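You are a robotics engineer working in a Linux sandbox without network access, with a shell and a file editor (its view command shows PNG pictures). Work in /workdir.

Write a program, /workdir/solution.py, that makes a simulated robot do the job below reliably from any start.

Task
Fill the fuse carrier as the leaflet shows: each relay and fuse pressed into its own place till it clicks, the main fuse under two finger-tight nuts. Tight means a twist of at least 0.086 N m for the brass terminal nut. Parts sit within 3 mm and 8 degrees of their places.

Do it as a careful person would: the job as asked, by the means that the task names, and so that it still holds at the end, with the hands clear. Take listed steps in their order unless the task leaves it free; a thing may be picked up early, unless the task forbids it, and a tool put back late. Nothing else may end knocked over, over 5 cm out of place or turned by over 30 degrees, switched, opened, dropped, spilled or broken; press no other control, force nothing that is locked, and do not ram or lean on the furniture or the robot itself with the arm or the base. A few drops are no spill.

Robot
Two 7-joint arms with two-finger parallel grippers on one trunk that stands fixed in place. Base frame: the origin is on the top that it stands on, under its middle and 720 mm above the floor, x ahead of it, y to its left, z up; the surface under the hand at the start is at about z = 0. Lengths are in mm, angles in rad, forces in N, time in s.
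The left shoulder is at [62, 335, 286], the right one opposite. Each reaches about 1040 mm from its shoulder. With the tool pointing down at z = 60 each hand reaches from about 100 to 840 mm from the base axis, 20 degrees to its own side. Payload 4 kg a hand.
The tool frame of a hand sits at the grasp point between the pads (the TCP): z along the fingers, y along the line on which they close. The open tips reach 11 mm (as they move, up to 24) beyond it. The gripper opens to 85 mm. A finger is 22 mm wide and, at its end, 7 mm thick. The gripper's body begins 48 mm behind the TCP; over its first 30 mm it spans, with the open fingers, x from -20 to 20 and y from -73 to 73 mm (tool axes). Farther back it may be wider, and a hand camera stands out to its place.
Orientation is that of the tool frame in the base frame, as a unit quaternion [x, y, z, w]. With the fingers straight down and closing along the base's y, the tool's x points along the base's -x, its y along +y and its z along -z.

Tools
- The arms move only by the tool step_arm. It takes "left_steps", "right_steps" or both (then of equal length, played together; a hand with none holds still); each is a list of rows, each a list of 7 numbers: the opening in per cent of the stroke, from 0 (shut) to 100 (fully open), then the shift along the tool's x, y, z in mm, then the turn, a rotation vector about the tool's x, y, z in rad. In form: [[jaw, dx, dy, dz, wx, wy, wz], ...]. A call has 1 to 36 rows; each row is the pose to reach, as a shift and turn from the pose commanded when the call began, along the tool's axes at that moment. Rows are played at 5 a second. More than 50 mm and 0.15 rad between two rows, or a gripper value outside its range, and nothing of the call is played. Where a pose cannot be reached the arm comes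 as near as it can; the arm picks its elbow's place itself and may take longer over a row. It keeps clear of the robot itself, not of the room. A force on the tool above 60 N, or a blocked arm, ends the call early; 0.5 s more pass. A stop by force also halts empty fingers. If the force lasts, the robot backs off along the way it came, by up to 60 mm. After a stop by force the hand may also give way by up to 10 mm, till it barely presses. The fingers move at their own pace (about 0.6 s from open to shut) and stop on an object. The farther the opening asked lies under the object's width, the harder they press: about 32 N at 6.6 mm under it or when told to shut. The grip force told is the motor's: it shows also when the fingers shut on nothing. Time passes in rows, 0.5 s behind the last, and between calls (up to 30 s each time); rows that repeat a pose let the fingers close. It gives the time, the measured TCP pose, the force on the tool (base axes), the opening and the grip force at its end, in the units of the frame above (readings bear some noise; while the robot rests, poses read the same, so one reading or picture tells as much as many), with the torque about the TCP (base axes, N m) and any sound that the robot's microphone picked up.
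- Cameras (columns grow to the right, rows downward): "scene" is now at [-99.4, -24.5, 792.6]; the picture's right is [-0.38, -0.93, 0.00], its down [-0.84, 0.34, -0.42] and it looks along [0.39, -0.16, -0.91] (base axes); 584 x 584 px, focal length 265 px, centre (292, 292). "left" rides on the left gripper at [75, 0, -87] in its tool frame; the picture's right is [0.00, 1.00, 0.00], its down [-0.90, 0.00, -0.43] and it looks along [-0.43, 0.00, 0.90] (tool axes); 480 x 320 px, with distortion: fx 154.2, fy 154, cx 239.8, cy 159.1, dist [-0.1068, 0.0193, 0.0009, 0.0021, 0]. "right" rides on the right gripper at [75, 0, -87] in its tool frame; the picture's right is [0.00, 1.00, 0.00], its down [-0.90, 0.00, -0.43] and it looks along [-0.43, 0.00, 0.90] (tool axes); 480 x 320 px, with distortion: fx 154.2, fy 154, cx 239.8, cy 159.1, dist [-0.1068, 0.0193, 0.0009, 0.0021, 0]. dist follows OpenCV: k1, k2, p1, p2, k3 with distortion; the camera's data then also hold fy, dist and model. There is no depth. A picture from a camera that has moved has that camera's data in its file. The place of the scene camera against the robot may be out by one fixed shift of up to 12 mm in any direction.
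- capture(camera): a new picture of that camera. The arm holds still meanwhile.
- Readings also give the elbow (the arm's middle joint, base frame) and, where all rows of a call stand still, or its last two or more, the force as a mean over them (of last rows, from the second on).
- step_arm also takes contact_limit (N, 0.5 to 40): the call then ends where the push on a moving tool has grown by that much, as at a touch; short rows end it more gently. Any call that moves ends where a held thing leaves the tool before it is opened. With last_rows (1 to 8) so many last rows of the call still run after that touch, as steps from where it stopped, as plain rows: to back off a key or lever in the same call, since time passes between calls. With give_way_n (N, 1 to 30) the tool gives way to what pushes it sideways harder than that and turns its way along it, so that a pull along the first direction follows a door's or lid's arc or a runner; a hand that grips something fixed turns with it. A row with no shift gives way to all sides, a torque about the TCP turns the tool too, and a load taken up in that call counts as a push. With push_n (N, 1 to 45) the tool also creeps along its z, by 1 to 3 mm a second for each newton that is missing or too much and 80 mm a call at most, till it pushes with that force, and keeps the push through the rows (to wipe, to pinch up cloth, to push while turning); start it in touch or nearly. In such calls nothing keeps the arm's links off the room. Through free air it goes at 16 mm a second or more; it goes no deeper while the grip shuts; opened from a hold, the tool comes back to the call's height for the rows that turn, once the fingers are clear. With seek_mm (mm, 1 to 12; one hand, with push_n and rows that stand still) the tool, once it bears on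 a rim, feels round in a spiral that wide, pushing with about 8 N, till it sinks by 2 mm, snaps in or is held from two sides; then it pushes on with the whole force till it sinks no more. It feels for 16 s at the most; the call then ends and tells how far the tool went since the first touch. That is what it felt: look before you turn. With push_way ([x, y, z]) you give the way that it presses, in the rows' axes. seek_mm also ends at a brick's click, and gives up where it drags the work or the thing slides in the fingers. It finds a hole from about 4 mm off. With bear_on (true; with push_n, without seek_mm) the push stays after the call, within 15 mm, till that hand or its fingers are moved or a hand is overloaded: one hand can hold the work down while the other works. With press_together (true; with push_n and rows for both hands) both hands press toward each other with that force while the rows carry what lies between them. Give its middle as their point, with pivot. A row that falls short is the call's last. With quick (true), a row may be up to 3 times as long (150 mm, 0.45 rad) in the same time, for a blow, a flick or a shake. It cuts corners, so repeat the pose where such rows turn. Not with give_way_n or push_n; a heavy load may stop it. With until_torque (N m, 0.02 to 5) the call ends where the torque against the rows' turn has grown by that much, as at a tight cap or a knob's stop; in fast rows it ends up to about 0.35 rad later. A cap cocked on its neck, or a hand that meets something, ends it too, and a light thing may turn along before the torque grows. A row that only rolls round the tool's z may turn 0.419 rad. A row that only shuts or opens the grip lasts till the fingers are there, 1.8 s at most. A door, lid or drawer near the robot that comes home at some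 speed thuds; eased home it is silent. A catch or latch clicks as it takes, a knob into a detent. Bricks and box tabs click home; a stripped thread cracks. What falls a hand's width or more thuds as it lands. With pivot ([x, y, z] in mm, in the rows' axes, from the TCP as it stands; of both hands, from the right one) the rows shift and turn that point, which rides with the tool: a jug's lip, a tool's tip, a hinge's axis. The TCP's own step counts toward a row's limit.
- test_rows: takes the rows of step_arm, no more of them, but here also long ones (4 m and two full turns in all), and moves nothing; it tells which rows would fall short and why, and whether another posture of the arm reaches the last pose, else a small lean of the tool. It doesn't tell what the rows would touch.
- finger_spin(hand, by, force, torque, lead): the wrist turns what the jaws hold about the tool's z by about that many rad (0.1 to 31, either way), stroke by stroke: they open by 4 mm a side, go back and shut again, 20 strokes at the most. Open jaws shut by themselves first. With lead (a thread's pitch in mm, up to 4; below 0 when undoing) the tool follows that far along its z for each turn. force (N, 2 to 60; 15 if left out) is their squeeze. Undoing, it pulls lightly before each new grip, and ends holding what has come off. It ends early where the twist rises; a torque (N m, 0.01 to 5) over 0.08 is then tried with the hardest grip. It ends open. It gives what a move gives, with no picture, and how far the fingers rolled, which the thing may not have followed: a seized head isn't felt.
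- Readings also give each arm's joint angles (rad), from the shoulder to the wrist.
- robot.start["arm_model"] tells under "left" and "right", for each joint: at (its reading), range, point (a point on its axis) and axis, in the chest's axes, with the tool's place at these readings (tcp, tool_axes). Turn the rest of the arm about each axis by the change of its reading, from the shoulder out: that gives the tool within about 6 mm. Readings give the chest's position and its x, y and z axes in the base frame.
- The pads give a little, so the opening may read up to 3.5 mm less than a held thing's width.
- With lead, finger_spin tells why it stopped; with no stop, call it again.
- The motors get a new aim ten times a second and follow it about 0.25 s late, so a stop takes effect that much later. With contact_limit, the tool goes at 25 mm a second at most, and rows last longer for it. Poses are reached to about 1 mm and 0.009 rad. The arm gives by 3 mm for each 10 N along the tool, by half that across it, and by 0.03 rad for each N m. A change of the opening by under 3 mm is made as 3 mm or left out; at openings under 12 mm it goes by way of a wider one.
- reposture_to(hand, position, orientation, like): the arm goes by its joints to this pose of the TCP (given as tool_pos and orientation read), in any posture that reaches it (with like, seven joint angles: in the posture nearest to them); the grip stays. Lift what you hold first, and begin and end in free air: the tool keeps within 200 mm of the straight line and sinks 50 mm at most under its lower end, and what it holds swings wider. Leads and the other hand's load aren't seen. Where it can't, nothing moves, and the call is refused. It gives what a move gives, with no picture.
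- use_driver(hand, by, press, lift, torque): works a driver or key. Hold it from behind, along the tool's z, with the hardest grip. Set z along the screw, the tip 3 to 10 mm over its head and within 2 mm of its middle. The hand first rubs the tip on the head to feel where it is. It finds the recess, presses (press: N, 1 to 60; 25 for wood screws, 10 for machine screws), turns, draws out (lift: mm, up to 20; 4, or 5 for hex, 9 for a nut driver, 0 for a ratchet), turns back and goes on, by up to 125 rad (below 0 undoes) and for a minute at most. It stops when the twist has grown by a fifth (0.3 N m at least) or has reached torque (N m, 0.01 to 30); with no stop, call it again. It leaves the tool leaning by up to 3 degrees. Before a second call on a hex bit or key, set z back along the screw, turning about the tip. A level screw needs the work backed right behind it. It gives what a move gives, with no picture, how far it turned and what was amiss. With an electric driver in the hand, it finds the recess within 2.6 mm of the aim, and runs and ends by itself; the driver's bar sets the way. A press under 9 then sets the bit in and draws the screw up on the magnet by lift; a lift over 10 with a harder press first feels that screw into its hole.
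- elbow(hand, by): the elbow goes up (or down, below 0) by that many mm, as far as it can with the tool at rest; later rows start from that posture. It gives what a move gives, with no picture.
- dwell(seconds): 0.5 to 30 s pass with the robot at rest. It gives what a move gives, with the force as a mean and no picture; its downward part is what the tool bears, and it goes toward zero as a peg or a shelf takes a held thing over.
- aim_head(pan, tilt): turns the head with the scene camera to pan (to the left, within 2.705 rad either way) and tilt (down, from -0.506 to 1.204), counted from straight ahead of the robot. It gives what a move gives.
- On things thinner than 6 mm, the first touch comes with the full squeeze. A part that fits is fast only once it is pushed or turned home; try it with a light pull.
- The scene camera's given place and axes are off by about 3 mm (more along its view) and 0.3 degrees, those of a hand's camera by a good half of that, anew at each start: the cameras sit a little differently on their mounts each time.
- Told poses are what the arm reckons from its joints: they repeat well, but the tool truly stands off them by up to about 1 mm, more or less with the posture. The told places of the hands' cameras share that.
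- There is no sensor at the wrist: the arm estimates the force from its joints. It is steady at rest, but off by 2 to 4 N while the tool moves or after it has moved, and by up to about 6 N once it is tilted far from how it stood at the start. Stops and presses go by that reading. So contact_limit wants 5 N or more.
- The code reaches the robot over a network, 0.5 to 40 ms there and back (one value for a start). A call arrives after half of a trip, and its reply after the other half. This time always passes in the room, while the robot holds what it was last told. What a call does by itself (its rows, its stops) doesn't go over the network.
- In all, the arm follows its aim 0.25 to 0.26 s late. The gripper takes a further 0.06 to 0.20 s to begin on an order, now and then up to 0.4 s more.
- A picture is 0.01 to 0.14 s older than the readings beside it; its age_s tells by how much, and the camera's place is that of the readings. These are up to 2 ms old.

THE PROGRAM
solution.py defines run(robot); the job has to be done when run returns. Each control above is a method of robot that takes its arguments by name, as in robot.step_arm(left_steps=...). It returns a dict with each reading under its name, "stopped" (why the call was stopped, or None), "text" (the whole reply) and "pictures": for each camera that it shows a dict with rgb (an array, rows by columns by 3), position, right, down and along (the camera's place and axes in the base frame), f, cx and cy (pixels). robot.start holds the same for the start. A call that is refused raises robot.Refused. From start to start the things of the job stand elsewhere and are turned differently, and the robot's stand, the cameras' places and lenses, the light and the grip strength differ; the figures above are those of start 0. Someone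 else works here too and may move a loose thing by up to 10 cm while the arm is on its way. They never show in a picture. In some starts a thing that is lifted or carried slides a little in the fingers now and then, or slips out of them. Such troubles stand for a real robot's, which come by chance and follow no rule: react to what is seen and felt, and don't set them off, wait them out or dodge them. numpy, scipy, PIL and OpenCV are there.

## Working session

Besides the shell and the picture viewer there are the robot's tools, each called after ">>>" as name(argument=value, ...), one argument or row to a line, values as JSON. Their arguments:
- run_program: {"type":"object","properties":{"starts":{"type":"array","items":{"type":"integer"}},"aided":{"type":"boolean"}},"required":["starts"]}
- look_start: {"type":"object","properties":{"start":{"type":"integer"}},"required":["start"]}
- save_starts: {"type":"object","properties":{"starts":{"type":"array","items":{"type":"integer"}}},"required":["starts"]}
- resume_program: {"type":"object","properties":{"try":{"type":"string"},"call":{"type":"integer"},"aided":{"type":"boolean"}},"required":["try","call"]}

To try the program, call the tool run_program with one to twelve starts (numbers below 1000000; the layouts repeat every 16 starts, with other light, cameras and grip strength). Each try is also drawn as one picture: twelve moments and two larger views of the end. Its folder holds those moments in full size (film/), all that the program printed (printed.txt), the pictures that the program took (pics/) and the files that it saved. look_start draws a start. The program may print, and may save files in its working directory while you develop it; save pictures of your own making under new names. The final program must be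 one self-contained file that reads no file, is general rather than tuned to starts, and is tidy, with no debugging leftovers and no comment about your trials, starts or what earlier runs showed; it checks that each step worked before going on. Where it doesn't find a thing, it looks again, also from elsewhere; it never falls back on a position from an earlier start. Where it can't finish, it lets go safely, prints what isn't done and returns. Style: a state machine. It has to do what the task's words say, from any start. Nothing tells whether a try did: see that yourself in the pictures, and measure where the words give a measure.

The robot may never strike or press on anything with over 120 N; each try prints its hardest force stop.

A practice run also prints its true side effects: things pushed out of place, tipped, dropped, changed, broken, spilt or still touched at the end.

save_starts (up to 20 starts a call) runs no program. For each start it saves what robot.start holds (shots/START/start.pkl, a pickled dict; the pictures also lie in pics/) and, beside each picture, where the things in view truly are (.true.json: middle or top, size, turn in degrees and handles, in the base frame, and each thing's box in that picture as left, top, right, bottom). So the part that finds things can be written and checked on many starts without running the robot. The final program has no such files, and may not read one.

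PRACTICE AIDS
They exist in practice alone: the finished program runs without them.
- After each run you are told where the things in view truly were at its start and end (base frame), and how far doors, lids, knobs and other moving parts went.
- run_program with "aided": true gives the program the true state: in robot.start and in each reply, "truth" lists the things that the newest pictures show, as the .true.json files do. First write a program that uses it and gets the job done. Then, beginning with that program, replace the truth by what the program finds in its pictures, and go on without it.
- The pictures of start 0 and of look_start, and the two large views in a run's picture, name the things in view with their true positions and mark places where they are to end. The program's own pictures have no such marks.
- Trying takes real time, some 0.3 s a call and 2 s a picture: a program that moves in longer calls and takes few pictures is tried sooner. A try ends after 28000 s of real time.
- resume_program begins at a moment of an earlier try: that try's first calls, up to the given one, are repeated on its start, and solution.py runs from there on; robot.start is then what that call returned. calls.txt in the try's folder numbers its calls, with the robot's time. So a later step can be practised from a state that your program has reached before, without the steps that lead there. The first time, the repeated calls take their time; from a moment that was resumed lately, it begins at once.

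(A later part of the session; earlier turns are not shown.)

```bash
cd /workdir && cat dev/lg.sh dev/y11.py dev/y9.py dev/y7.py; cat dev/rec.py; W=190 dev/lg.sh 020_start54 0 9999 | grep -n -i -E "trouble|no room|!!" | head -40
```

```text
#!/bin/bash
# usage: lg.sh run from to  (sim seconds)
awk -v a=$2 -v b=$3 '$1+0>=a && $1+0<=b' /workdir/runs/$1*/log.txt | grep -v "${4:-XXXX}" | sed -E "s/stopped( in row [0-9]+)? \((left|right) hand\):/STOP/; s/the force on the tool changed.*/touch/; s/; the commanded.*//; s/the (left|right) tool went since the first touch/went/; s/[{}']//g; s/ +/ /g; s/\[ /[/g; s/contact_limit: /cl/; s/step_a/s/; s/repost/R/" | cut -c1-${W:-200}
exec(open('/workdir/dev/y9.py').read().split("if __name__")[0])
src=open('/workdir/src/45_arm.py').read(); import textwrap
t=textwrap.dedent(src[src.index('    def route('):src.index('    def obstacles(')])
variants={'base2000':t.replace('range(500)','range(2000)'),
 'null':t.replace('range(500)','range(2000)').replace("        aim = np.clip(aim","        aim += self.random.normal(0, spread[0]) * np.array([1.2, 0, -1.2, 0, 0, 0, 0])\n        aim = np.clip(aim"),
 'comfort':t.replace('range(500)','range(2000)').replace("        aim = np.clip(aim","        if count % 6 > 3: aim[[1,3,5]] = self.random.normal((0,1.7,1.2),0.25); aim += self.random.normal(0, 1.2) * np.array([1, 0, -1, 0, 0, 0, 0])\n        aim = np.clip(aim"),
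 'short':t.replace('range(500)','range(2000)').replace("(0.5, 9)","(0.25, 9)"),
}
for run in ('020_start48','020_start47'):
    L=looks(run); r=L[-1]; rig=rig_at(r); Lf,R=rig.arms
    for a in rig.arms: setq(rig,a,last_joints(run,a.hand))
    th=thing_of(r['thing']); th=min(rig.room.loose,key=lambda x:np.linalg.norm(x.middle-th.middle)); rig.room.loose.remove(th); rig.readings['right_finger_gap']=29
    R.load=th; R.grip=inverse(R.tool)@moved(th.frame,Z*70)
    P=Planner(rig,r['step']); m=P.parking(R,Grasp(inverse(R.grip),29,margin=.05)); st=m.station; order=np.argsort(st.costs_from(R.joints)); B=R.obstacles()
    for name,code in variants.items():
        exec(code); out=[]
        for share in (0,0,0.1,0.25):
            g=st.postures[order[int(share*len(order))],0]; t0=time.time(); w=route(R,g,B,450); out.append('%s/%.1fs'%(w and '%d:%.1f'%(len(w),sum(travel_cost(a,b) for a,b in zip(w,w[1:]))),time.time()-t0))
        print(run,name,out)
    R.load=None; print('no load',[(lambda w:w and len(w))(R.route(st.postures[order[0],0],B,c)) for c in (450,450,620,620)])
exec(open('/workdir/dev/rec.py').read())
def setq(rig,arm,q):
    _,_,p,r=arm.chain.forward(q); h=arm.hand
    rig.readings.update({h+'_joint angles':list(q),h+'_tool_pos':list(p[0]),h+'_orientation':list(Rotation.from_matrix(r[0]).as_quat())}); arm.aim=arm.tool
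def last_joints(run,hand,upto=1e9):
    return [np.array(eval(l.split(';')[3])) for l in open('/workdir/runs/%s/joints.txt'%run) if l.split(';')[1]==hand and int(l.split(';')[0])<=upto][-1]
if __name__=='__main__':
  for run in ('020_start48','020_start47'):
    L=looks(run); r=L[-1]; rig=rig_at(r); Lf,R=rig.arms; print(R.chain.range.T)
    for a in rig.arms: setq(rig,a,last_joints(run,a.hand))
    th=thing_of(r['thing']); th=min(rig.room.loose,key=lambda x:np.linalg.norm(x.middle-th.middle)); rig.room.loose.remove(th); rig.readings['right_finger_gap']=29
    R.load=th; R.grip=inverse(R.tool)@moved(th.frame,Z*70)
    P=Planner(rig,r['step']); m=P.parking(R,Grasp(inverse(R.grip),29,margin=.05)); st=m.station; order=np.argsort(st.costs_from(R.joints)); B=R.obstacles()
    T=R.room_table(R.joints[None],B,450)[0]; n=len(B.solids); print('tight at start',[(i//n,i%n,round(float(T[i]))) for i in np.nonzero(T<14)[0]], m.tool[:3,3])
    for share in (0,0.1,0.25,0.5):
        g=st.postures[order[int(share*len(order))],0]; t0=time.time(); w=R.route(g,B,450); print(g,R.fits_beside(g[None],Bulk(Lf.solids())),w and len(w),'%.1f'%(time.time()-t0))
# drag plans for the awkward parts of run 018
exec(open('/workdir/dev/rec.py').read())
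for run in ('018_start28','018_start36','018_start38'):
    L=looks(run); txt=open(glob.glob('/workdir/runs/%s/log.txt'%run)[0]).read().split('\n'); seen=set()
    for i,l in enumerate(txt):
        if 'no room to take' in l:
            n=int([x for x in txt[:i] if ' look ' in x][-1].split(' look ')[1].split()[0]); r=L[n]
            if r['step'] in seen: continue
            seen.add(r['step']); rig=rig_at(r); th=thing_of(r['thing']); th=min(rig.room.loose,key=lambda x:np.linalg.norm(x.middle-th.middle))
            P=Planner(rig,r['step']); t0=time.time(); m=P.dragging(th); dt=time.time()-t0
            if not m: print(run,th.name,th.middle,'NONE',len(P.ways_out(th)),dt); continue
            sh=m.station.poses[2][:3,3]-m.station.poses[1][:3,3]; print(run,th.name,th.middle,th.top,m.arm.hand,'shift',sh,'z',m.tool[:3,2].round(2).tolist(),'%.1f s'%dt,end=' ')
            th.frame=moved(th.frame,sh); p=P.pick(th); print('then',p and (p.grasp.rough,round(p.cost,1)))
print(rig.room.carrier[:3,3], len(rig.room.fitted))
bulk=Bulk(rig.room.solids(but=th)).near(th.middle,320)
for lean, heading, yaw in itertools.product((0.25, 0.45, 0.65), *[np.arange(8) * math.pi / 4] * 2):
    rotation = turn(lean * turn(Z * heading)[:, 0]) @ turn(Z * yaw) @ DOWN
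    tips = hand_skin(0)[0] @ rotation.T; lowest = tips[tips[:, 2] < tips[:, 2].min() + 0.1].mean(axis=0); T=pose(th.top-lowest,rotation)
    c=hand_clearance(moved(T,-2*Z),0,bulk)
    if c>0: print(lean,T[:3,2].round(2).tolist(),T[:3,0].round(2).tolist(),round(c,1),round(hand_clearance(backed(T,70),0,bulk),1),[bool(a.station([backed(T,70),T],P.fixed)) for a in rig.arms])
# rebuilds recorded looks
exec(open('/workdir/dev/ld.py').read())
KINDS={k.name:k for k in (MAIN,NUT,RELAY,CARTRIDGE,BLADE)}
def looks(run):
    f=open(glob.glob('/workdir/runs/%s*/looks.pkl'%run)[0],'rb'); out=[]
    while True:
        try: out.append(pickle.load(f))
        except EOFError: return out
def thing_of(p):
    if not p: return None
    t=Thing(KINDS[p[0]],p[1],p[2].copy(),p[3]); t.blur,t.examined=p[4:6]; return t
def pic_of(rec): return {**rec['picture'],'rgb':cv2.imdecode(rec['picture']['rgb'],-1)}
def rig_at(rec,mounts=None):
    rig=Rig(FR(rec['readings'])); room=rig.room
    room.bench,room.carrier,room.leaflet,room.rack,loose,fitted=rec['room']
    room.loose=[thing_of(p) for p in loose]; room.fitted={s:Thing(*LEAFLET[s][:2],room.place(s)) for s in fitted}
    for i,(a,(m,tc,load,grip)) in enumerate(zip(rig.arms,rec['arms'])): a.mount_error,a.top_colour,a.load,a.grip=m if mounts is None else mounts[i],tc,thing_of(load),grip
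    return rig
def view_of(rec,mounts=None):
    rig=rig_at(rec,mounts); return rig,rig.view(pic_of(rec),rig.arms[HANDS.index(rec['hand'])])
def near_truth(rec,p): return min(rec['truth'],key=lambda t:np.linalg.norm(np.array(t['centre'])-p)) if rec['truth'] else None
def recalibrated(L):
    mounts=[]; fits=[]
    for k in (0,3):
        views=[view_of(r,[np.eye(4)]*2)[1] for r in L[k:k+3]]; c=L[k]['room'][1]
        s=[openings_in(v,c,30) for v in views]
        c,m=fit_carrier(views,s,c,(20,20,0.7,0.002,0.002,0.1),(2,2,3,0.005,0.005,0.005)); mounts.append(m); fits.append((c,views,s))
    return mounts,fits
857:1027.8 TROUBLE there is no room to take it
870:1035.9 TROUBLE there is no room to take it
891:1054.7 TROUBLE there is no room to take it
1673:2059.5 TROUBLE there is no room to take it
1992:2426.1 TROUBLE there is no room to take it
2008:2439.8 TROUBLE there is no room to take it
2024:2453.3 TROUBLE there is no room to take it
2039:2465.9 TROUBLE there is no room to take it
2051:2472.5 TROUBLE there is no room to take it
2064:2479.1 TROUBLE there is no room to take it
2079:2491.7 TROUBLE there is no room to take it
2091:2499.0 TROUBLE there is no room to take it
2106:2512.3 TROUBLE there is no room to take it
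2121:2524.4 TROUBLE there is no room to take it
2136:2538.9 TROUBLE there is no room to take it
2149:2546.4 TROUBLE there is no room to take it
2162:2554.5 TROUBLE there is no room to take it
```

```bash
cd /workdir && cat dev/patch.py; cat runs/020_start54/printed.txt | head -40
```

```text
# ================================================================ development logging
import pickle, time, traceback
np.set_printoptions(precision=1, suppress=True, linewidth=220)
LOG = open('log.txt', 'w', buffering=1); DUMP = open('looks.pkl', 'wb'); JOINTS = open('joints.txt', 'w', buffering=1)
class G: job = None; truth = []; n = 0; state = ''; calls = 0
def clock(): return G.job.rig.readings.get('clock', 0) if G.job else 0
def log(*a): print('%6.1f' % clock(), *a, file=LOG)
def plain_thing(t): return (t.kind.name, t.colour, t.frame.copy(), t.merit, t.blur, t.examined)
def nearest_truth(p):
    if not G.truth: return None
    return min(G.truth, key=lambda t: np.linalg.norm(np.array(t['centre']) - p))
def versus(thing):
    t = nearest_truth(thing.middle); f = thing.frame
    s = '%s m%.2f at %s z%s' % (thing.name, thing.merit, thing.middle, f[:3, 2].round(2).tolist())
    if t:
        e = thing.middle - t['centre']; ok = t['name'].startswith(thing.name) or thing.kind is MAIN and 'main' in t['name'] or thing.kind is NUT and 'nut' in t['name']
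        s += ' | %s err %s yaw %s tilt %s%s' % ('' if ok else t['name'], e, t['yaw'], t['tilt'], '' if ok and np.linalg.norm(e) < 5 else ' WRONG')
    return s
_call = Rig.call
def call(self, name, **kw):
    G.calls += 1; t0 = clock(); q0 = np.array(self.readings.get(kw.get('hand', 'left') + '_joint angles'))
    try: _call(self, name, **kw)
    except Trouble as e: log('   refused', name, e); raise
    hand = kw.get('hand') or ('left' if 'left_steps' in kw else 'right'); r = self.readings
    extra = [x for x in r['text'].split('\n') if not x.startswith(('clock', 'left_', 'right_', 'chest', 'head', 'right joints', 'left joints'))]
    opts = {k: v for k, v in kw.items() if k in ('contact_limit', 'push_n', 'seek_mm', 'by', 'until_torque')}
    if name == 'reposture_to':
        q = np.array(r[hand + '_joint angles']); span = np.abs(q - q0).max()
        extra = ['span %.2f off %.2f dt %.1f' % (span, np.abs(q - kw['like']).max(), clock() - t0)] + extra
        print(G.calls, hand, q0.tolist(), q.tolist(), np.round(kw['like'], 3).tolist(), '%.2f' % (clock() - t0), sep=';', file=JOINTS)
    log('    #%d' % G.calls, name[:6], hand[0], len(kw.get(hand + '_steps', ())), opts or '', np.array(r[hand + '_tool_pos']), 'gap', r[hand + '_finger_gap'],
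        'F', np.array(r[hand + '_wrist_force']), 'j7 %.2f' % r[hand + '_joint angles'][6], *extra)
Rig.call = call
def picture(self):
    G.calls += 1
    r = self.rig.robot.capture(camera=self.hand); G.truth = r.get('truth') or []; p = r['pictures'][self.hand]; room = self.rig.room
    rec = dict(n=G.n, call=G.calls, hand=self.hand, state=G.state, step=G.job.step, truth=G.truth, picture={**p, 'rgb': cv2.imencode('.png', p['rgb'])[1]},
               readings={k: v for k, v in self.rig.readings.items() if k not in ('pictures', 'truth')},
               arms=[(a.mount_error, a.top_colour, a.load and plain_thing(a.load), a.grip) for a in self.rig.arms],
               room=(room.bench, room.carrier, room.leaflet, room.rack, [plain_thing(t) for t in room.loose], list(room.fitted)),
               thing=G.job.thing and plain_thing(G.job.thing))
    pickle.dump(rec, DUMP); DUMP.flush(); log('    #%d' % G.calls, 'look', G.n, self.hand); G.n += 1
    return p
Arm.picture = picture
_stock = take_stock
def take_stock(view, room):
    before = list(room.loose); _stock(view, room)
    for t in before:
        if t not in room.loose: log('  - gone', t.name, t.middle)
    for t in room.loose:
        if t not in before: log('  + new', versus(t))
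_examine = examine
def examine(views, thing, room):
    t = _examine(views, thing, room); log('  examine', thing.name, thing.middle, '->', t and versus(t)); return t
_mg = Job.measure_grip
def measure_grip(self, views):
    arm = self.holder; g0 = arm.grip.copy(); _mg(self, views); d = arm.grip[:3, 3] - g0[:3, 3]
    log('  grip moved', d, 'turned', np.degrees(turn_of(arm.grip[:3, :3] @ g0[:3, :3].T)), versus(self.thing), 'x%s' % self.thing.frame[:3, 0].round(2).tolist())
Job.measure_grip = measure_grip
_fit = fit_carrier
def fit_carrier(views, sightings, carrier, a, b):
    c, m = _fit(views, sightings, carrier, a, b); t = [t for t in G.truth if 'carrier' in t['name']]
    log('  carrier', [len(p) for p, _ in sightings], c[:3, 3], 'yaw %.2f' % np.degrees(turn_of(c[:3, :3])[2]), 'mount', m[:3, 3], np.degrees(turn_of(m[:3, :3])), t and (t[0]['centre'], t[0]['yaw']))
    return c, m
def wrap_state(name):
    f = getattr(Job, name)
    def g(self):
        G.state = name; h = self.holder
        log('STATE', name, self.title(self.step) if name in ('find', 'done', 'give_up') else '', 'step', self.step, h.hand if h else '', 'cpu %.0f' % time.process_time())
        if name == 'line_up' or name == 'carry': log('  grasp w %.1f' % self.grasp.width, 'tip', apply(inverse(h.grip), Z * tip_reach(self.grasp.width)), 'z', inverse(h.grip)[:3, 2].round(2).tolist(), 'y', inverse(h.grip)[:3, 1].round(2).tolist(), self.grasp.rough)
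        if clock() > TIME_LIMIT and name not in ('report', 'finish'): return self.report
        try: return f(self)
        except Trouble as e: log('TROUBLE', e); raise
    setattr(Job, name, g)
for _n in STATES.split(): wrap_state(_n)
def run(robot):
    G.job = Job(robot)
    if ONLY: G.job.to_do = list(ONLY); G.job.rounds = 5
    try: G.job.run()
    except Exception: log(traceback.format_exc()); print(traceback.format_exc()[-600:])
    log('END cpu %.0f' % time.process_time(), 'rss', __import__('resource').getrusage(0).ru_maxrss // 1000)
brass nut for (25, -108): there is no room to take it
brass nut for (25, -108): there is no room to take it
brass nut for (25, -108): there is no room to take it
orange blade fuse for (-35, 12): there is no room to take it
brass nut for (25, -108): there is no room to take it
brass nut for (25, -108): there is no room to take it
brass nut for (25, -108): there is no room to take it
brass nut for (25, -108): there is no room to take it
brass nut for (25, -108): there is no room to take it
brass nut for (25, -108): there is no room to take it
brass nut for (25, -108): there is no room to take it
brass nut for (25, -108): there is no room to take it
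brass nut for (25, -108): there is no room to take it
brass nut for (25, -108): there is no room to take it
brass nut for (25, -108): there is no room to take it
brass nut for (25, -108): there is no room to take it
brass nut for (25, -108): there is no room to take it
Not done: brass nut for (25, -108)
```

```bash
cd /workdir && W=190 dev/lg.sh 020_start54 330 1060 '#' | awk 'NR<=25 || NR%1==0' | grep -v STATE | head -70; W=200 dev/lg.sh 020_start54 2400 2460 | head -50
```

```text
 394.0 + new orange blade fuse m0.86 at [260.9 -240.9 22.5] z[0.0, 0.0, 1.0] | err [-9.1 -2.9 16.5] yaw -90.0 tilt 95 WRONG
 394.0 + new orange blade fuse m0.86 at [261. -241.7 22.5] z[0.0, 0.0, 1.0] | err [-9. -3.7 16.5] yaw -90.0 tilt 95 WRONG
 400.9 examine orange blade fuse [261. -241.7 22.5] -> None
 400.9 + new orange blade fuse m0.59 at [283.1 -243.5 22.5] z[-1.0, 0.04, 0.0] | err [13.1 -5.5 16.5] yaw -90.0 tilt 95 WRONG
 400.9 + new orange blade fuse m0.59 at [283.7 -243.5 22.5] z[-1.0, -0.01, 0.0] | err [13.7 -5.5 16.5] yaw -90.0 tilt 95 WRONG
 412.1 examine orange blade fuse [260.9 -240.9 22.5] -> None
 418.0 examine orange blade fuse [283.7 -243.5 22.5] -> None
 426.9 examine orange blade fuse [283.1 -243.5 22.5] -> orange blade fuse m0.96 at [270.5 -237. 5.4] z[0.02, -1.0, -0.05] | err [0.5 1. -0.6] yaw -90.0 tilt 95
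 426.9 + new orange blade fuse m0.94 at [277.8 -249.1 22.5] z[0.0, 0.0, 1.0] | err [7.8 -11.1 16.5] yaw -90.0 tilt 95 WRONG
 426.9 + new orange blade fuse m0.94 at [277.8 -249.1 22.5] z[0.0, 0.0, 1.0] | err [7.8 -11.1 16.5] yaw -90.0 tilt 95 WRONG
 436.6 examine orange blade fuse [277.8 -249.1 22.5] -> None
 444.2 examine orange blade fuse [277.8 -249.1 22.5] -> None
 449.6 - gone blue blade fuse [14.6 -217.9 4.5]
 449.6 + new blue blade fuse m1.03 at [13.5 -218. 4.5] z[0.84, 0.54, 0.0] | err [0.5 1. -0.5] yaw -148.0 tilt 90
 456.9 - gone green blade fuse [431.9 -338. 4.5]
 456.9 + new grey relay m0.41 at [433.7 -339.5 18.5] z[0.0, -0.0, -1.0] | green blade fuse err [0.7 -1.5 13.5] yaw 168.0 tilt 90 WRONG
 456.9 + new red blade fuse m0.78 at [360. -165.8 4.5] z[0.49, 0.87, 0.0] | err [-7. -10.8 -0.5] yaw -113.0 tilt 90 WRONG
 456.9 + new red blade fuse m0.78 at [360.5 -165.9 4.5] z[0.45, 0.9, 0.0] | err [-6.5 -10.9 -0.5] yaw -113.0 tilt 90 WRONG
 456.9 + new brass nut m0.42 at [305.1 -304.2 5.5] z[0.0, 0.0, 1.0] | orange blade fuse err [35.1 -66.2 -0.5] yaw -90.0 tilt 95 WRONG
 456.9 + new brass nut m0.42 at [305.2 -304.3 5.5] z[0.0, 0.0, 1.0] | orange blade fuse err [35.2 -66.3 -0.5] yaw -90.0 tilt 95 WRONG
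 456.9 + new red blade fuse m0.78 at [360.1 -166.1 4.5] z[0.45, 0.9, 0.0] | err [-6.9 -11.1 -0.5] yaw -113.0 tilt 90 WRONG
 456.9 + new red blade fuse m0.78 at [359.8 -165.9 4.5] z[0.49, 0.87, 0.0] | err [-7.2 -10.9 -0.5] yaw -113.0 tilt 90 WRONG
 456.9 + new brass nut m0.43 at [305.5 -306.4 5.5] z[0.0, 0.0, 1.0] | orange blade fuse err [35.5 -68.4 -0.5] yaw -90.0 tilt 95 WRONG
 456.9 + new brass nut m0.42 at [306.3 -306.9 5.5] z[0.0, 0.0, 1.0] | orange blade fuse err [36.3 -68.9 -0.5] yaw -90.0 tilt 95 WRONG
 464.8 examine brass nut [305.5 -306.4 5.5] -> None
 473.8 examine brass nut [306.3 -306.9 5.5] -> None
 473.8 - gone grey relay [433.7 -339.5 18.5]
 473.8 + new green blade fuse m0.91 at [433.8 -336.8 4.5] z[0.98, -0.21, 0.0] | err [0.8 1.2 -0.5] yaw 168.0 tilt 90
 483.3 examine brass nut [305.2 -304.3 5.5] -> None
 491.8 examine brass nut [305.1 -304.2 5.5] -> None
 503.2 - gone black relay [200. 200.2 14. ]
 503.2 + new black relay m0.71 at [199.9 199.4 14. ] z[0.16, -0.99, 0.0] | err [-0.1 1.4 0. ] yaw 97.0 tilt 90
 542.1 examine yellow blade fuse [412.2 -423.3 4.5] -> yellow blade fuse m1.02 at [414.5 -422.6 4.5] z[-1.0, -0.02, 0.0] | err [0.5 0.4 -0.5] yaw 2.0 tilt 90
 554.8 examine yellow cartridge fuse [185.6 -90.2 6. ] -> yellow cartridge fuse m1.00 at [185.8 -90. 6. ] z[-0.16, 0.99, 0.0] | err [0.8 0. 0. ] yaw -171.0 tilt 90
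 565.8 examine yellow blade fuse [350. -227.5 10.8] -> yellow blade fuse m0.99 at [351.2 -226.1 7.2] z[0.77, -0.63, -0.08] | err [0.2 0.9 -2.8] yaw -37.0 tilt 109
 575.3 examine orange blade fuse [270. -238.2 5.3] -> None
 654.7 examine yellow blade fuse [414.5 -422.6 4.5] -> yellow blade fuse m1.02 at [413.3 -423.3 4.5] z[-1.0, -0.03, 0.0] | err [-0.7 -0.3 -0.5] yaw 2.0 tilt 90
 666.5 examine yellow cartridge fuse [185.8 -90. 6. ] -> yellow cartridge fuse m1.00 at [184.6 -90.8 6. ] z[-0.17, 0.99, 0.0] | err [-0.4 -0.8 0. ] yaw -171.0 tilt 90
 675.8 examine yellow blade fuse [351.2 -226.1 7.2] -> yellow blade fuse m0.98 at [349.9 -227.1 7.4] z[0.79, -0.6, -0.12] | err [-1.1 -0.1 -2.6] yaw -37.0 tilt 109
 695.2 + new orange blade fuse m0.67 at [269. -242.2 22.5] z[-0.69, -0.73, 0.0] | err [-1. -4.2 16.5] yaw -90.0 tilt 95 WRONG
 695.2 + new orange blade fuse m0.67 at [268.6 -242.2 22.5] z[-0.69, -0.73, 0.0] | err [-1.4 -4.2 16.5] yaw -90.0 tilt 95 WRONG
 701.6 examine orange blade fuse [269. -242.2 22.5] -> None
 710.2 examine orange blade fuse [268.6 -242.2 22.5] -> orange blade fuse m0.98 at [271.1 -237.6 6.1] z[-0.01, -1.0, -0.05] | err [1.1 0.4 0.1] yaw -90.0 tilt 95
 710.2 + new orange blade fuse m0.69 at [274.1 -241.6 22.5] z[-0.79, -0.61, 0.0] | err [4.1 -3.6 16.5] yaw -90.0 tilt 95 WRONG
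 710.2 + new orange blade fuse m0.90 at [265.7 -247.7 22.5] z[0.0, 0.0, 1.0] | err [-4.3 -9.7 16.5] yaw -90.0 tilt 95 WRONG
 718.8 examine orange blade fuse [265.7 -247.7 22.5] -> None
 723.8 examine orange blade fuse [274.1 -241.6 22.5] -> None
 723.8 + new orange blade fuse m0.89 at [264.3 -245. 22.5] z[0.0, 0.0, 1.0] | err [-5.7 -7. 16.5] yaw -90.0 tilt 95 WRONG
 723.8 + new orange blade fuse m0.88 at [264.7 -244.3 22.5] z[0.0, 0.0, 1.0] | err [-5.3 -6.3 16.5] yaw -90.0 tilt 95 WRONG
 729.6 examine orange blade fuse [264.3 -245. 22.5] -> None
 736.3 examine orange blade fuse [264.7 -244.3 22.5] -> None
 760.2 examine yellow blade fuse [413.3 -423.3 4.5] -> yellow blade fuse m1.03 at [413.2 -423.5 4.5] z[-1.0, -0.03, 0.0] | err [-0.8 -0.5 -0.5] yaw 2.0 tilt 90
 772.6 examine yellow cartridge fuse [184.6 -90.8 6. ] -> yellow cartridge fuse m0.99 at [186.2 -90.4 6. ] z[-0.15, 0.99, 0.0] | err [1.2 -0.4 0. ] yaw -171.0 tilt 90
 772.6 - gone green blade fuse [137.9 -97.5 4.5]
 772.6 + new green blade fuse m1.01 at [138.4 -97.3 4.5] z[0.26, 0.97, 0.0] | yellow cartridge fuse err [-46.6 -7.3 -1.5] yaw -171.0 tilt 90 WRONG
 785.8 examine yellow blade fuse [349.9 -227.1 7.4] -> yellow blade fuse m0.99 at [350. -227.6 8.8] z[0.78, -0.6, -0.19] | err [-1. -0.6 -1.2] yaw -37.0 tilt 109
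 796.2 + new red blade fuse m0.85 at [371. -158.7 17.1] z[0.0, 0.0, 1.0] | err [4. -3.7 12.1] yaw -113.0 tilt 90 WRONG
 796.2 + new red blade fuse m0.85 at [372. -157.8 17.1] z[0.0, 0.0, 1.0] | err [5. -2.8 12.1] yaw -113.0 tilt 90 WRONG
 885.6 examine yellow blade fuse [413.2 -423.5 4.5] -> yellow blade fuse m0.98 at [413.2 -423.4 4.5] z[-1.0, -0.03, 0.0] | err [-0.8 -0.4 -0.5] yaw 2.0 tilt 90
 893.3 examine yellow blade fuse [350. -227.6 8.8] -> yellow blade fuse m0.98 at [350.2 -227. 8.3] z[0.78, -0.6, -0.19] | err [-0.8 0. -1.7] yaw -37.0 tilt 109
 893.3 - gone red blade fuse [371. -158.7 17.1]
 893.3 - gone red blade fuse [372. -157.8 17.1]
 908.5 examine yellow cartridge fuse [186.2 -90.4 6. ] -> yellow cartridge fuse m1.00 at [185.5 -90.2 6. ] z[-0.18, 0.98, 0.0] | err [0.5 -0.2 0. ] yaw -171.0 tilt 90
 908.5 + new brass nut m0.78 at [75.4 19.5 5.5] z[0.0, 0.0, 1.0] | err [-0.6 0.5 -0.5] yaw 60.0 tilt 0
 929.0 examine brass nut [75.4 19.5 5.5] -> brass nut m0.99 at [74.8 19. 5.5] z[0.0, 0.0, 1.0] | err [-1.2 -0. -0.5] yaw 60.0 tilt 0
 929.0 - gone green cartridge fuse [153.1 58.4 6. ]
 929.0 + new green cartridge fuse m0.96 at [153.4 56.8 6. ] z[-1.0, -0.05, 0.0] | err [0.4 -0.2 0. ] yaw -87.0 tilt 90
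 972.5 examine brass nut [74.8 74. 5.5] -> None
1020.3 + new brass nut m0.95 at [68.9 21.4 5.5] z[0.0, 0.0, 1.0] | err [-1.1 0.4 -0.5] yaw 63.0 tilt 0
1027.8 examine brass nut [68.9 21.4 5.5] -> brass nut m0.96 at [69.8 20.3 5.5] z[0.0, 0.0, 1.0] | err [-0.2 -0.7 -0.5] yaw 63.0 tilt 0
2400.8 #1340 s l 3 [239.1 -125.7 83.6] gap 37.9 F [-1.4 0.1 -2.2] j7 2.81
2402.3 #1341 s l 5 [237.4 -128.2 163.2] gap 37.9 F [0.1 -1. -1.5] j7 2.88
2402.3 STATE done green blade fuse for (-35, -57) step 16 cpu 185
2402.3 STATE next_step step 16 cpu 185
2402.3 STATE check_all step None cpu 185
2404.2 #1342 R l 0 [310. -93.6 142.1] gap 37.9 F [-0.9 0.2 0.8] j7 2.50 span 0.38 off 0.01 dt 1.9
2405.9 #1343 s l 3 [309.7 -93.5 142.8] gap 85.3 F [-1. 0.1 1. ] j7 2.50
2405.9 #1344 look 273 left
2405.9 STATE next_step step None cpu 185
2405.9 STATE find brass nut for (25, -108) step 2 cpu 185
2405.9 STATE inspect step 2 cpu 185
2409.8 #1345 R r 0 [358.6 -331. 91.3] gap 40.0 F [1. -2.1 0.9] j7 2.21 span 0.52 off 0.00 dt 3.9
2411.3 #1346 s r 3 [358.6 -331. 91.2] gap 85.3 F [1.1 -2. 0.9] j7 2.21
2411.3 #1347 look 274 right
2413.7 #1348 s r 9 [358.3 -331.5 91.2] gap 85.3 F [-0.8 -1. 0.4] j7 1.69
2413.7 #1349 look 275 right
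2413.7 examine brass nut [304. -311.4 5.5] -> None
2413.7 STATE find brass nut for (25, -108) step 2 cpu 187
2413.7 STATE inspect step 2 cpu 187
2415.0 #1350 R r 0 [365.6 -358.9 82.5] gap 85.3 F [0.8 -0.8 0.7] j7 1.58 span 0.10 off 0.02 dt 1.3
2416.1 #1351 s r 3 [365.6 -359. 82.5] gap 85.3 F [0.5 -1. -0.1] j7 1.58
2416.1 #1352 look 276 right
2418.5 #1353 s r 9 [365.6 -358.9 82.5] gap 85.3 F [-0.8 -2.1 0.6] j7 2.13
2418.5 #1354 look 277 right
2418.5 examine brass nut [304. -331.1 5.5] -> None
2418.5 STATE find brass nut for (25, -108) step 2 cpu 188
2418.5 STATE inspect step 2 cpu 188
2420.8 #1355 R l 0 [166.3 -109.2 141.5] gap 85.3 F [-0.8 -1.1 -1.9] j7 2.35 span 0.40 off 0.02 dt 2.3
2422.9 #1356 R l 0 [135.4 33.3 82.8] gap 85.3 F [0.4 -0.4 0.5] j7 2.17 span 0.55 off 0.03 dt 2.1
2424.1 #1357 s l 3 [135.3 32.9 82.7] gap 85.3 F [0.3 -0.6 0.6] j7 2.17
2424.1 #1358 look 278 left
2426.1 #1359 s l 7 [135.4 33. 82.6] gap 85.3 F [0.1 0.4 0.5] j7 2.44
2426.1 #1360 look 279 left
2426.1 examine brass nut [69.3 21.1 5.5] -> brass nut m0.99 at [70.7 21. 5.5] z[0.0, 0.0, 1.0] | err [0.7 0. -0.5] yaw 63.0 tilt 0
2426.1 STATE pick step 2 cpu 188
2426.1 STATE drag step 2 cpu 188
2426.1 TROUBLE there is no room to take it
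2426.1 STATE recover step 2 cpu 188
2426.1 STATE find brass nut for (25, -108) step 2 cpu 188
2426.1 STATE inspect step 2 cpu 188
2428.2 #1361 R l 0 [165.8 -47.3 157.5] gap 85.3 F [-2. -0.9 -0.2] j7 2.55 span 0.26 off 0.04 dt 2.1
2429.6 #1362 R l 0 [267.3 69.9 130.2] gap 85.3 F [-0.9 -0.3 -1.6] j7 2.41 span 0.28 off 0.01 dt 1.4
2431.3 #1363 R l 0 [365.1 225.4 137.2] gap 85.3 F [-2.4 -1.4 -0.8] j7 2.44 span 0.32 off 0.02 dt 1.7
2434.4 #1364 R r 0 [260.3 -12.8 208.3] gap 85.3 F [1.9 -1.5 0.7] j7 1.41 span 0.95 off 0.01 dt 3.1
2436.7 #1365 R r 0 [136.6 34.8 82.5] gap 85.3 F [0.8 -2.4 2.4] j7 0.86 span 0.55 off 0.01 dt 2.3
2437.8 #1366 s r 3 [136.8 34.8 82.7] gap 85.3 F [0.8 -2.2 2.4] j7 0.86
2437.8 #1367 look 280 right
2439.8 #1368 s r 7 [137. 34.3 83. ] gap 85.3 F [0.2 -2.9 1.4] j7 0.56
2439.8 #1369 look 281 right
2439.8 examine brass nut [70.7 21. 5.5] -> brass nut m0.98 at [69.6 20.7 5.5] z[0.0, 0.0, 1.0] | err [-0.4 -0.3 -0.5] yaw 63.0 tilt 0
```

```bash
cd /workdir && W=220 dev/lg.sh 020_start54 929 1022 | grep -v "STATE find\|look " | head -60; cat src/55_search.py
```

```text
 929.0 #537 s r 7 [81.3 86.6 82.2] gap 85.3 F [-0.4 -1.4 1.1] j7 -2.32
 929.0 examine brass nut [75.4 19.5 5.5] -> brass nut m0.99 at [74.8 19. 5.5] z[0.0, 0.0, 1.0] | err [-1.2 -0. -0.5] yaw 60.0 tilt 0
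 929.0 - gone green cartridge fuse [153.1 58.4 6. ]
 929.0 + new green cartridge fuse m0.96 at [153.4 56.8 6. ] z[-1.0, -0.05, 0.0] | err [0.4 -0.2 0. ] yaw -87.0 tilt 90
 929.0 STATE pick step 2 cpu 68
 929.0 STATE drag step 2 cpu 70
 932.8 #539 s l 2 [-343.2 59.5 195.6] gap 0.0 F [-2.7 1.9 0.7] j7 -1.73
 935.0 #540 R r 0 [338.6 -81.4 188. ] gap 85.3 F [-1. -2.9 2.4] j7 -2.26 span 0.49 off 0.02 dt 2.2
 936.5 #541 R r 0 [419.3 -164.9 125.4] gap 85.3 F [-0.7 -3. 1.4] j7 -2.30 span 0.27 off 0.03 dt 1.5
 939.1 #542 R l 0 [-530. 178.7 331.8] gap 0.0 F [-0.6 -0.2 -1.7] j7 -1.74 span 0.63 off 0.07 dt 2.6
 942.0 #543 R l 0 [-69.3 235.3 311.7] gap 0.0 F [-0.2 0.6 0.6] j7 -1.09 span 0.89 off 0.02 dt 2.9
 944.9 #544 R l 0 [14.1 102.1 351.6] gap 0.0 F [1.2 -0.9 -0.5] j7 -0.34 span 0.76 off 0.02 dt 2.9
 950.7 #545 R l 0 [132. 19.1 85.9] gap 0.0 F [-1.6 -0.5 1.8] j7 1.44 span 1.77 off 0.01 dt 5.8
 954.3 #546 s l 17 cl6 [91.6 18.7 33.1] gap 0.0 F [0.3 -1.1 0.2] j7 1.35 STOP touch
 959.6 #547 s l 24 push_n: 6 [92.7 72.9 25.6] gap 0.0 F [0.6 -1.6 5.8] j7 1.36
 960.9 #548 s l 4 [131.1 74.7 84.8] gap 0.0 F [-0.7 0.2 -0.5] j7 1.47
 960.9 STATE inspect step 2 cpu 70
 962.9 #549 R l 0 [276.3 147.8 120.4] gap 0.0 F [0.4 -2.2 -0.4] j7 1.43 span 0.33 off 0.00 dt 2.0
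 964.3 #550 R l 0 [375.8 274.5 89.3] gap 0.0 F [0.3 -1.6 -0.8] j7 1.47 span 0.22 off 0.01 dt 1.4
 967.2 #551 R r 0 [258.2 97. 140.6] gap 85.3 F [0. -0.4 0.5] j7 -2.46 span 0.86 off 0.02 dt 2.9
 969.0 #552 R r 0 [67.1 92.4 94.8] gap 85.3 F [0.2 -0.7 0.8] j7 -2.57 span 0.36 off 0.01 dt 1.8
 970.1 #553 s r 3 [67.3 92.6 95. ] gap 85.3 F [0.3 -0.8 0.8] j7 -2.57
 972.5 #555 s r 9 [66.9 92.5 94.9] gap 85.3 F [0.6 -1.2 1.1] j7 -2.02
 972.5 examine brass nut [74.8 74. 5.5] -> None
 974.4 #557 R r 0 [102.4 70.1 166.1] gap 85.3 F [1. -0.1 0.2] j7 -1.94 span 0.25 off 0.02 dt 1.9
 975.6 #558 R r 0 [135.5 -46.7 172.9] gap 85.3 F [0.7 -1.1 0.9] j7 -1.88 span 0.23 off 0.07 dt 1.2
 977.8 #559 R r 0 [-93.6 -163. 203.5] gap 85.3 F [-1.1 -3.6 0.9] j7 -1.82 span 0.51 off 0.04 dt 2.2
 980.0 #560 R r 0 [-197.2 -284.1 209.6] gap 85.3 F [-0.6 -2. 1.8] j7 -1.84 span 0.56 off 0.00 dt 2.2
 982.1 #561 R r 0 [-353.5 -149.3 340.9] gap 85.3 F [-0.9 -3.6 0.8] j7 -2.02 span 0.56 off 0.01 dt 2.1
 984.5 #562 R l 0 [278. -28.8 137.2] gap 0.0 F [0.5 -0.9 0.2] j7 2.01 span 0.70 off 0.01 dt 2.4
 986.6 #563 R l 0 [69. -98.4 148.4] gap 0.0 F [3.2 0.3 0.3] j7 2.42 span 0.53 off 0.02 dt 2.1
 988.3 #564 s l 3 [69.2 -98.3 148.4] gap 85.3 F [3.3 0.2 0.2] j7 2.42
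 991.5 #566 R l 0 [489.6 234.6 214.6] gap 85.3 F [-0.9 -1.5 -0.1] j7 2.42 span 0.84 off 0.01 dt 3.2
 993.4 #567 R r 0 [-111.5 -200.1 301. ] gap 85.3 F [0.7 -1. 0.9] j7 -2.38 span 0.36 off 0.07 dt 1.9
 995.4 #568 R r 0 [35.6 -145.6 241.2] gap 85.3 F [-2.9 -2.8 1.4] j7 -2.48 span 0.50 off 0.08 dt 2.0
 997.9 #569 R r 0 [457.3 -66.6 106.4] gap 85.3 F [0.2 -1.9 1.4] j7 -2.50 span 0.65 off 0.01 dt 2.5
 999.0 #570 s r 3 [457.2 -66.4 106.5] gap 85.3 F [0.3 -1.5 1.1] j7 -2.50
1001.8 #572 R r 0 [334.4 -355.4 174.3] gap 85.3 F [-1.1 -3.5 3. ] j7 -2.28 span 0.38 off 0.00 dt 2.8
1010.6 #573 R r 0 [637.7 -467.2 120.9] gap 85.3 F [0.1 -2.3 1.3] j7 0.30 span 2.58 off 0.05 dt 8.8
1012.1 #574 R r 0 [661. -528.1 148.2] gap 85.3 F [1.1 -1.1 0.9] j7 0.58 span 0.28 off 0.06 dt 1.5
1013.2 #575 s r 3 [660.9 -527.9 148.2] gap 85.3 F [1.1 -1. 0.8] j7 0.58
1015.8 #577 R r 0 [404.2 -273.6 174.1] gap 85.3 F [-0.8 -2.6 2.7] j7 0.49 span 0.62 off 0.05 dt 2.6
1019.2 #578 R r 0 [58.4 95.2 106.7] gap 85.3 F [-0.2 -2.4 0.6] j7 0.72 span 1.06 off 0.02 dt 3.4
1020.3 #579 s r 3 [58.9 94.7 106.8] gap 85.3 F [-0.3 -2.5 0.6] j7 0.72
1020.3 + new brass nut m0.95 at [68.9 21.4 5.5] z[0.0, 0.0, 1.0] | err [-1.1 0.4 -0.5] yaw 63.0 tilt 0
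1020.3 STATE inspect step 2 cpu 72
# ---------------------------------------------------------------- searching the bench

class Search:
    """How likely each place on the bench still is to hold a part that hasn't been seen."""

    def __init__(self, room):
        self.room = room
        self.places = level_grid(pose(Z * 5), np.arange(0, room.bench[1, 0], 20), np.arange(*room.bench[:, 1], 20))
        x, y, _ = np.moveaxis(apply(inverse(room.leaflet), self.places), -1, 0)
        self.open = ((x < -10) | (np.abs(y) > 240)) & (Bulk(POST + room.columns).distance(self.places) > 10)
        x, y, _ = np.moveaxis(self.places - room.carrier[:3, 3], -1, 0)
        self.usual = (soft_box(x, 290, 30) * soft_box(y, 470, 30) + 0.02) * self.open
        self.doubt = self.usual.copy()

    def around(self, point, spread):
        return np.exp(-0.5 * ((self.places - point)[..., :2] ** 2).sum(axis=-1) / spread ** 2)

    def note(self, view):
        """Takes in what a view shows."""
        take_stock(view, self.room)
        raised = Bulk(self.room.furniture()).distance(self.places) < 4
        seen = sees_well(view, self.places) & (raised | view.shows(self.places, view.bare))
        self.doubt *= np.where(seen, 0.05 + 0.35 * ramp(view.scale(self.places), 1.6, 2.9), 1)

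    def miss(self, point, weight=1.0):
        """Notes that a part has gone from a place."""
        near = self.open * (self.around(point, 60) + 0.2 * self.around(point, 160))
        self.doubt += weight * (near + 0.01 * self.usual)

    def target(self):
        """The place to look at next, and from how far."""
        weight = cv2.GaussianBlur(self.doubt, (0, 0), 3.5) * self.open
        place = self.places[np.unravel_index(weight.argmax(), weight.shape)]
        self.doubt *= 1 - 0.6 * self.around(place, 70)
        return place + 20 * Z, 190 + 90 * float(ramp(weight.max(), 0.1, 0.4))
```

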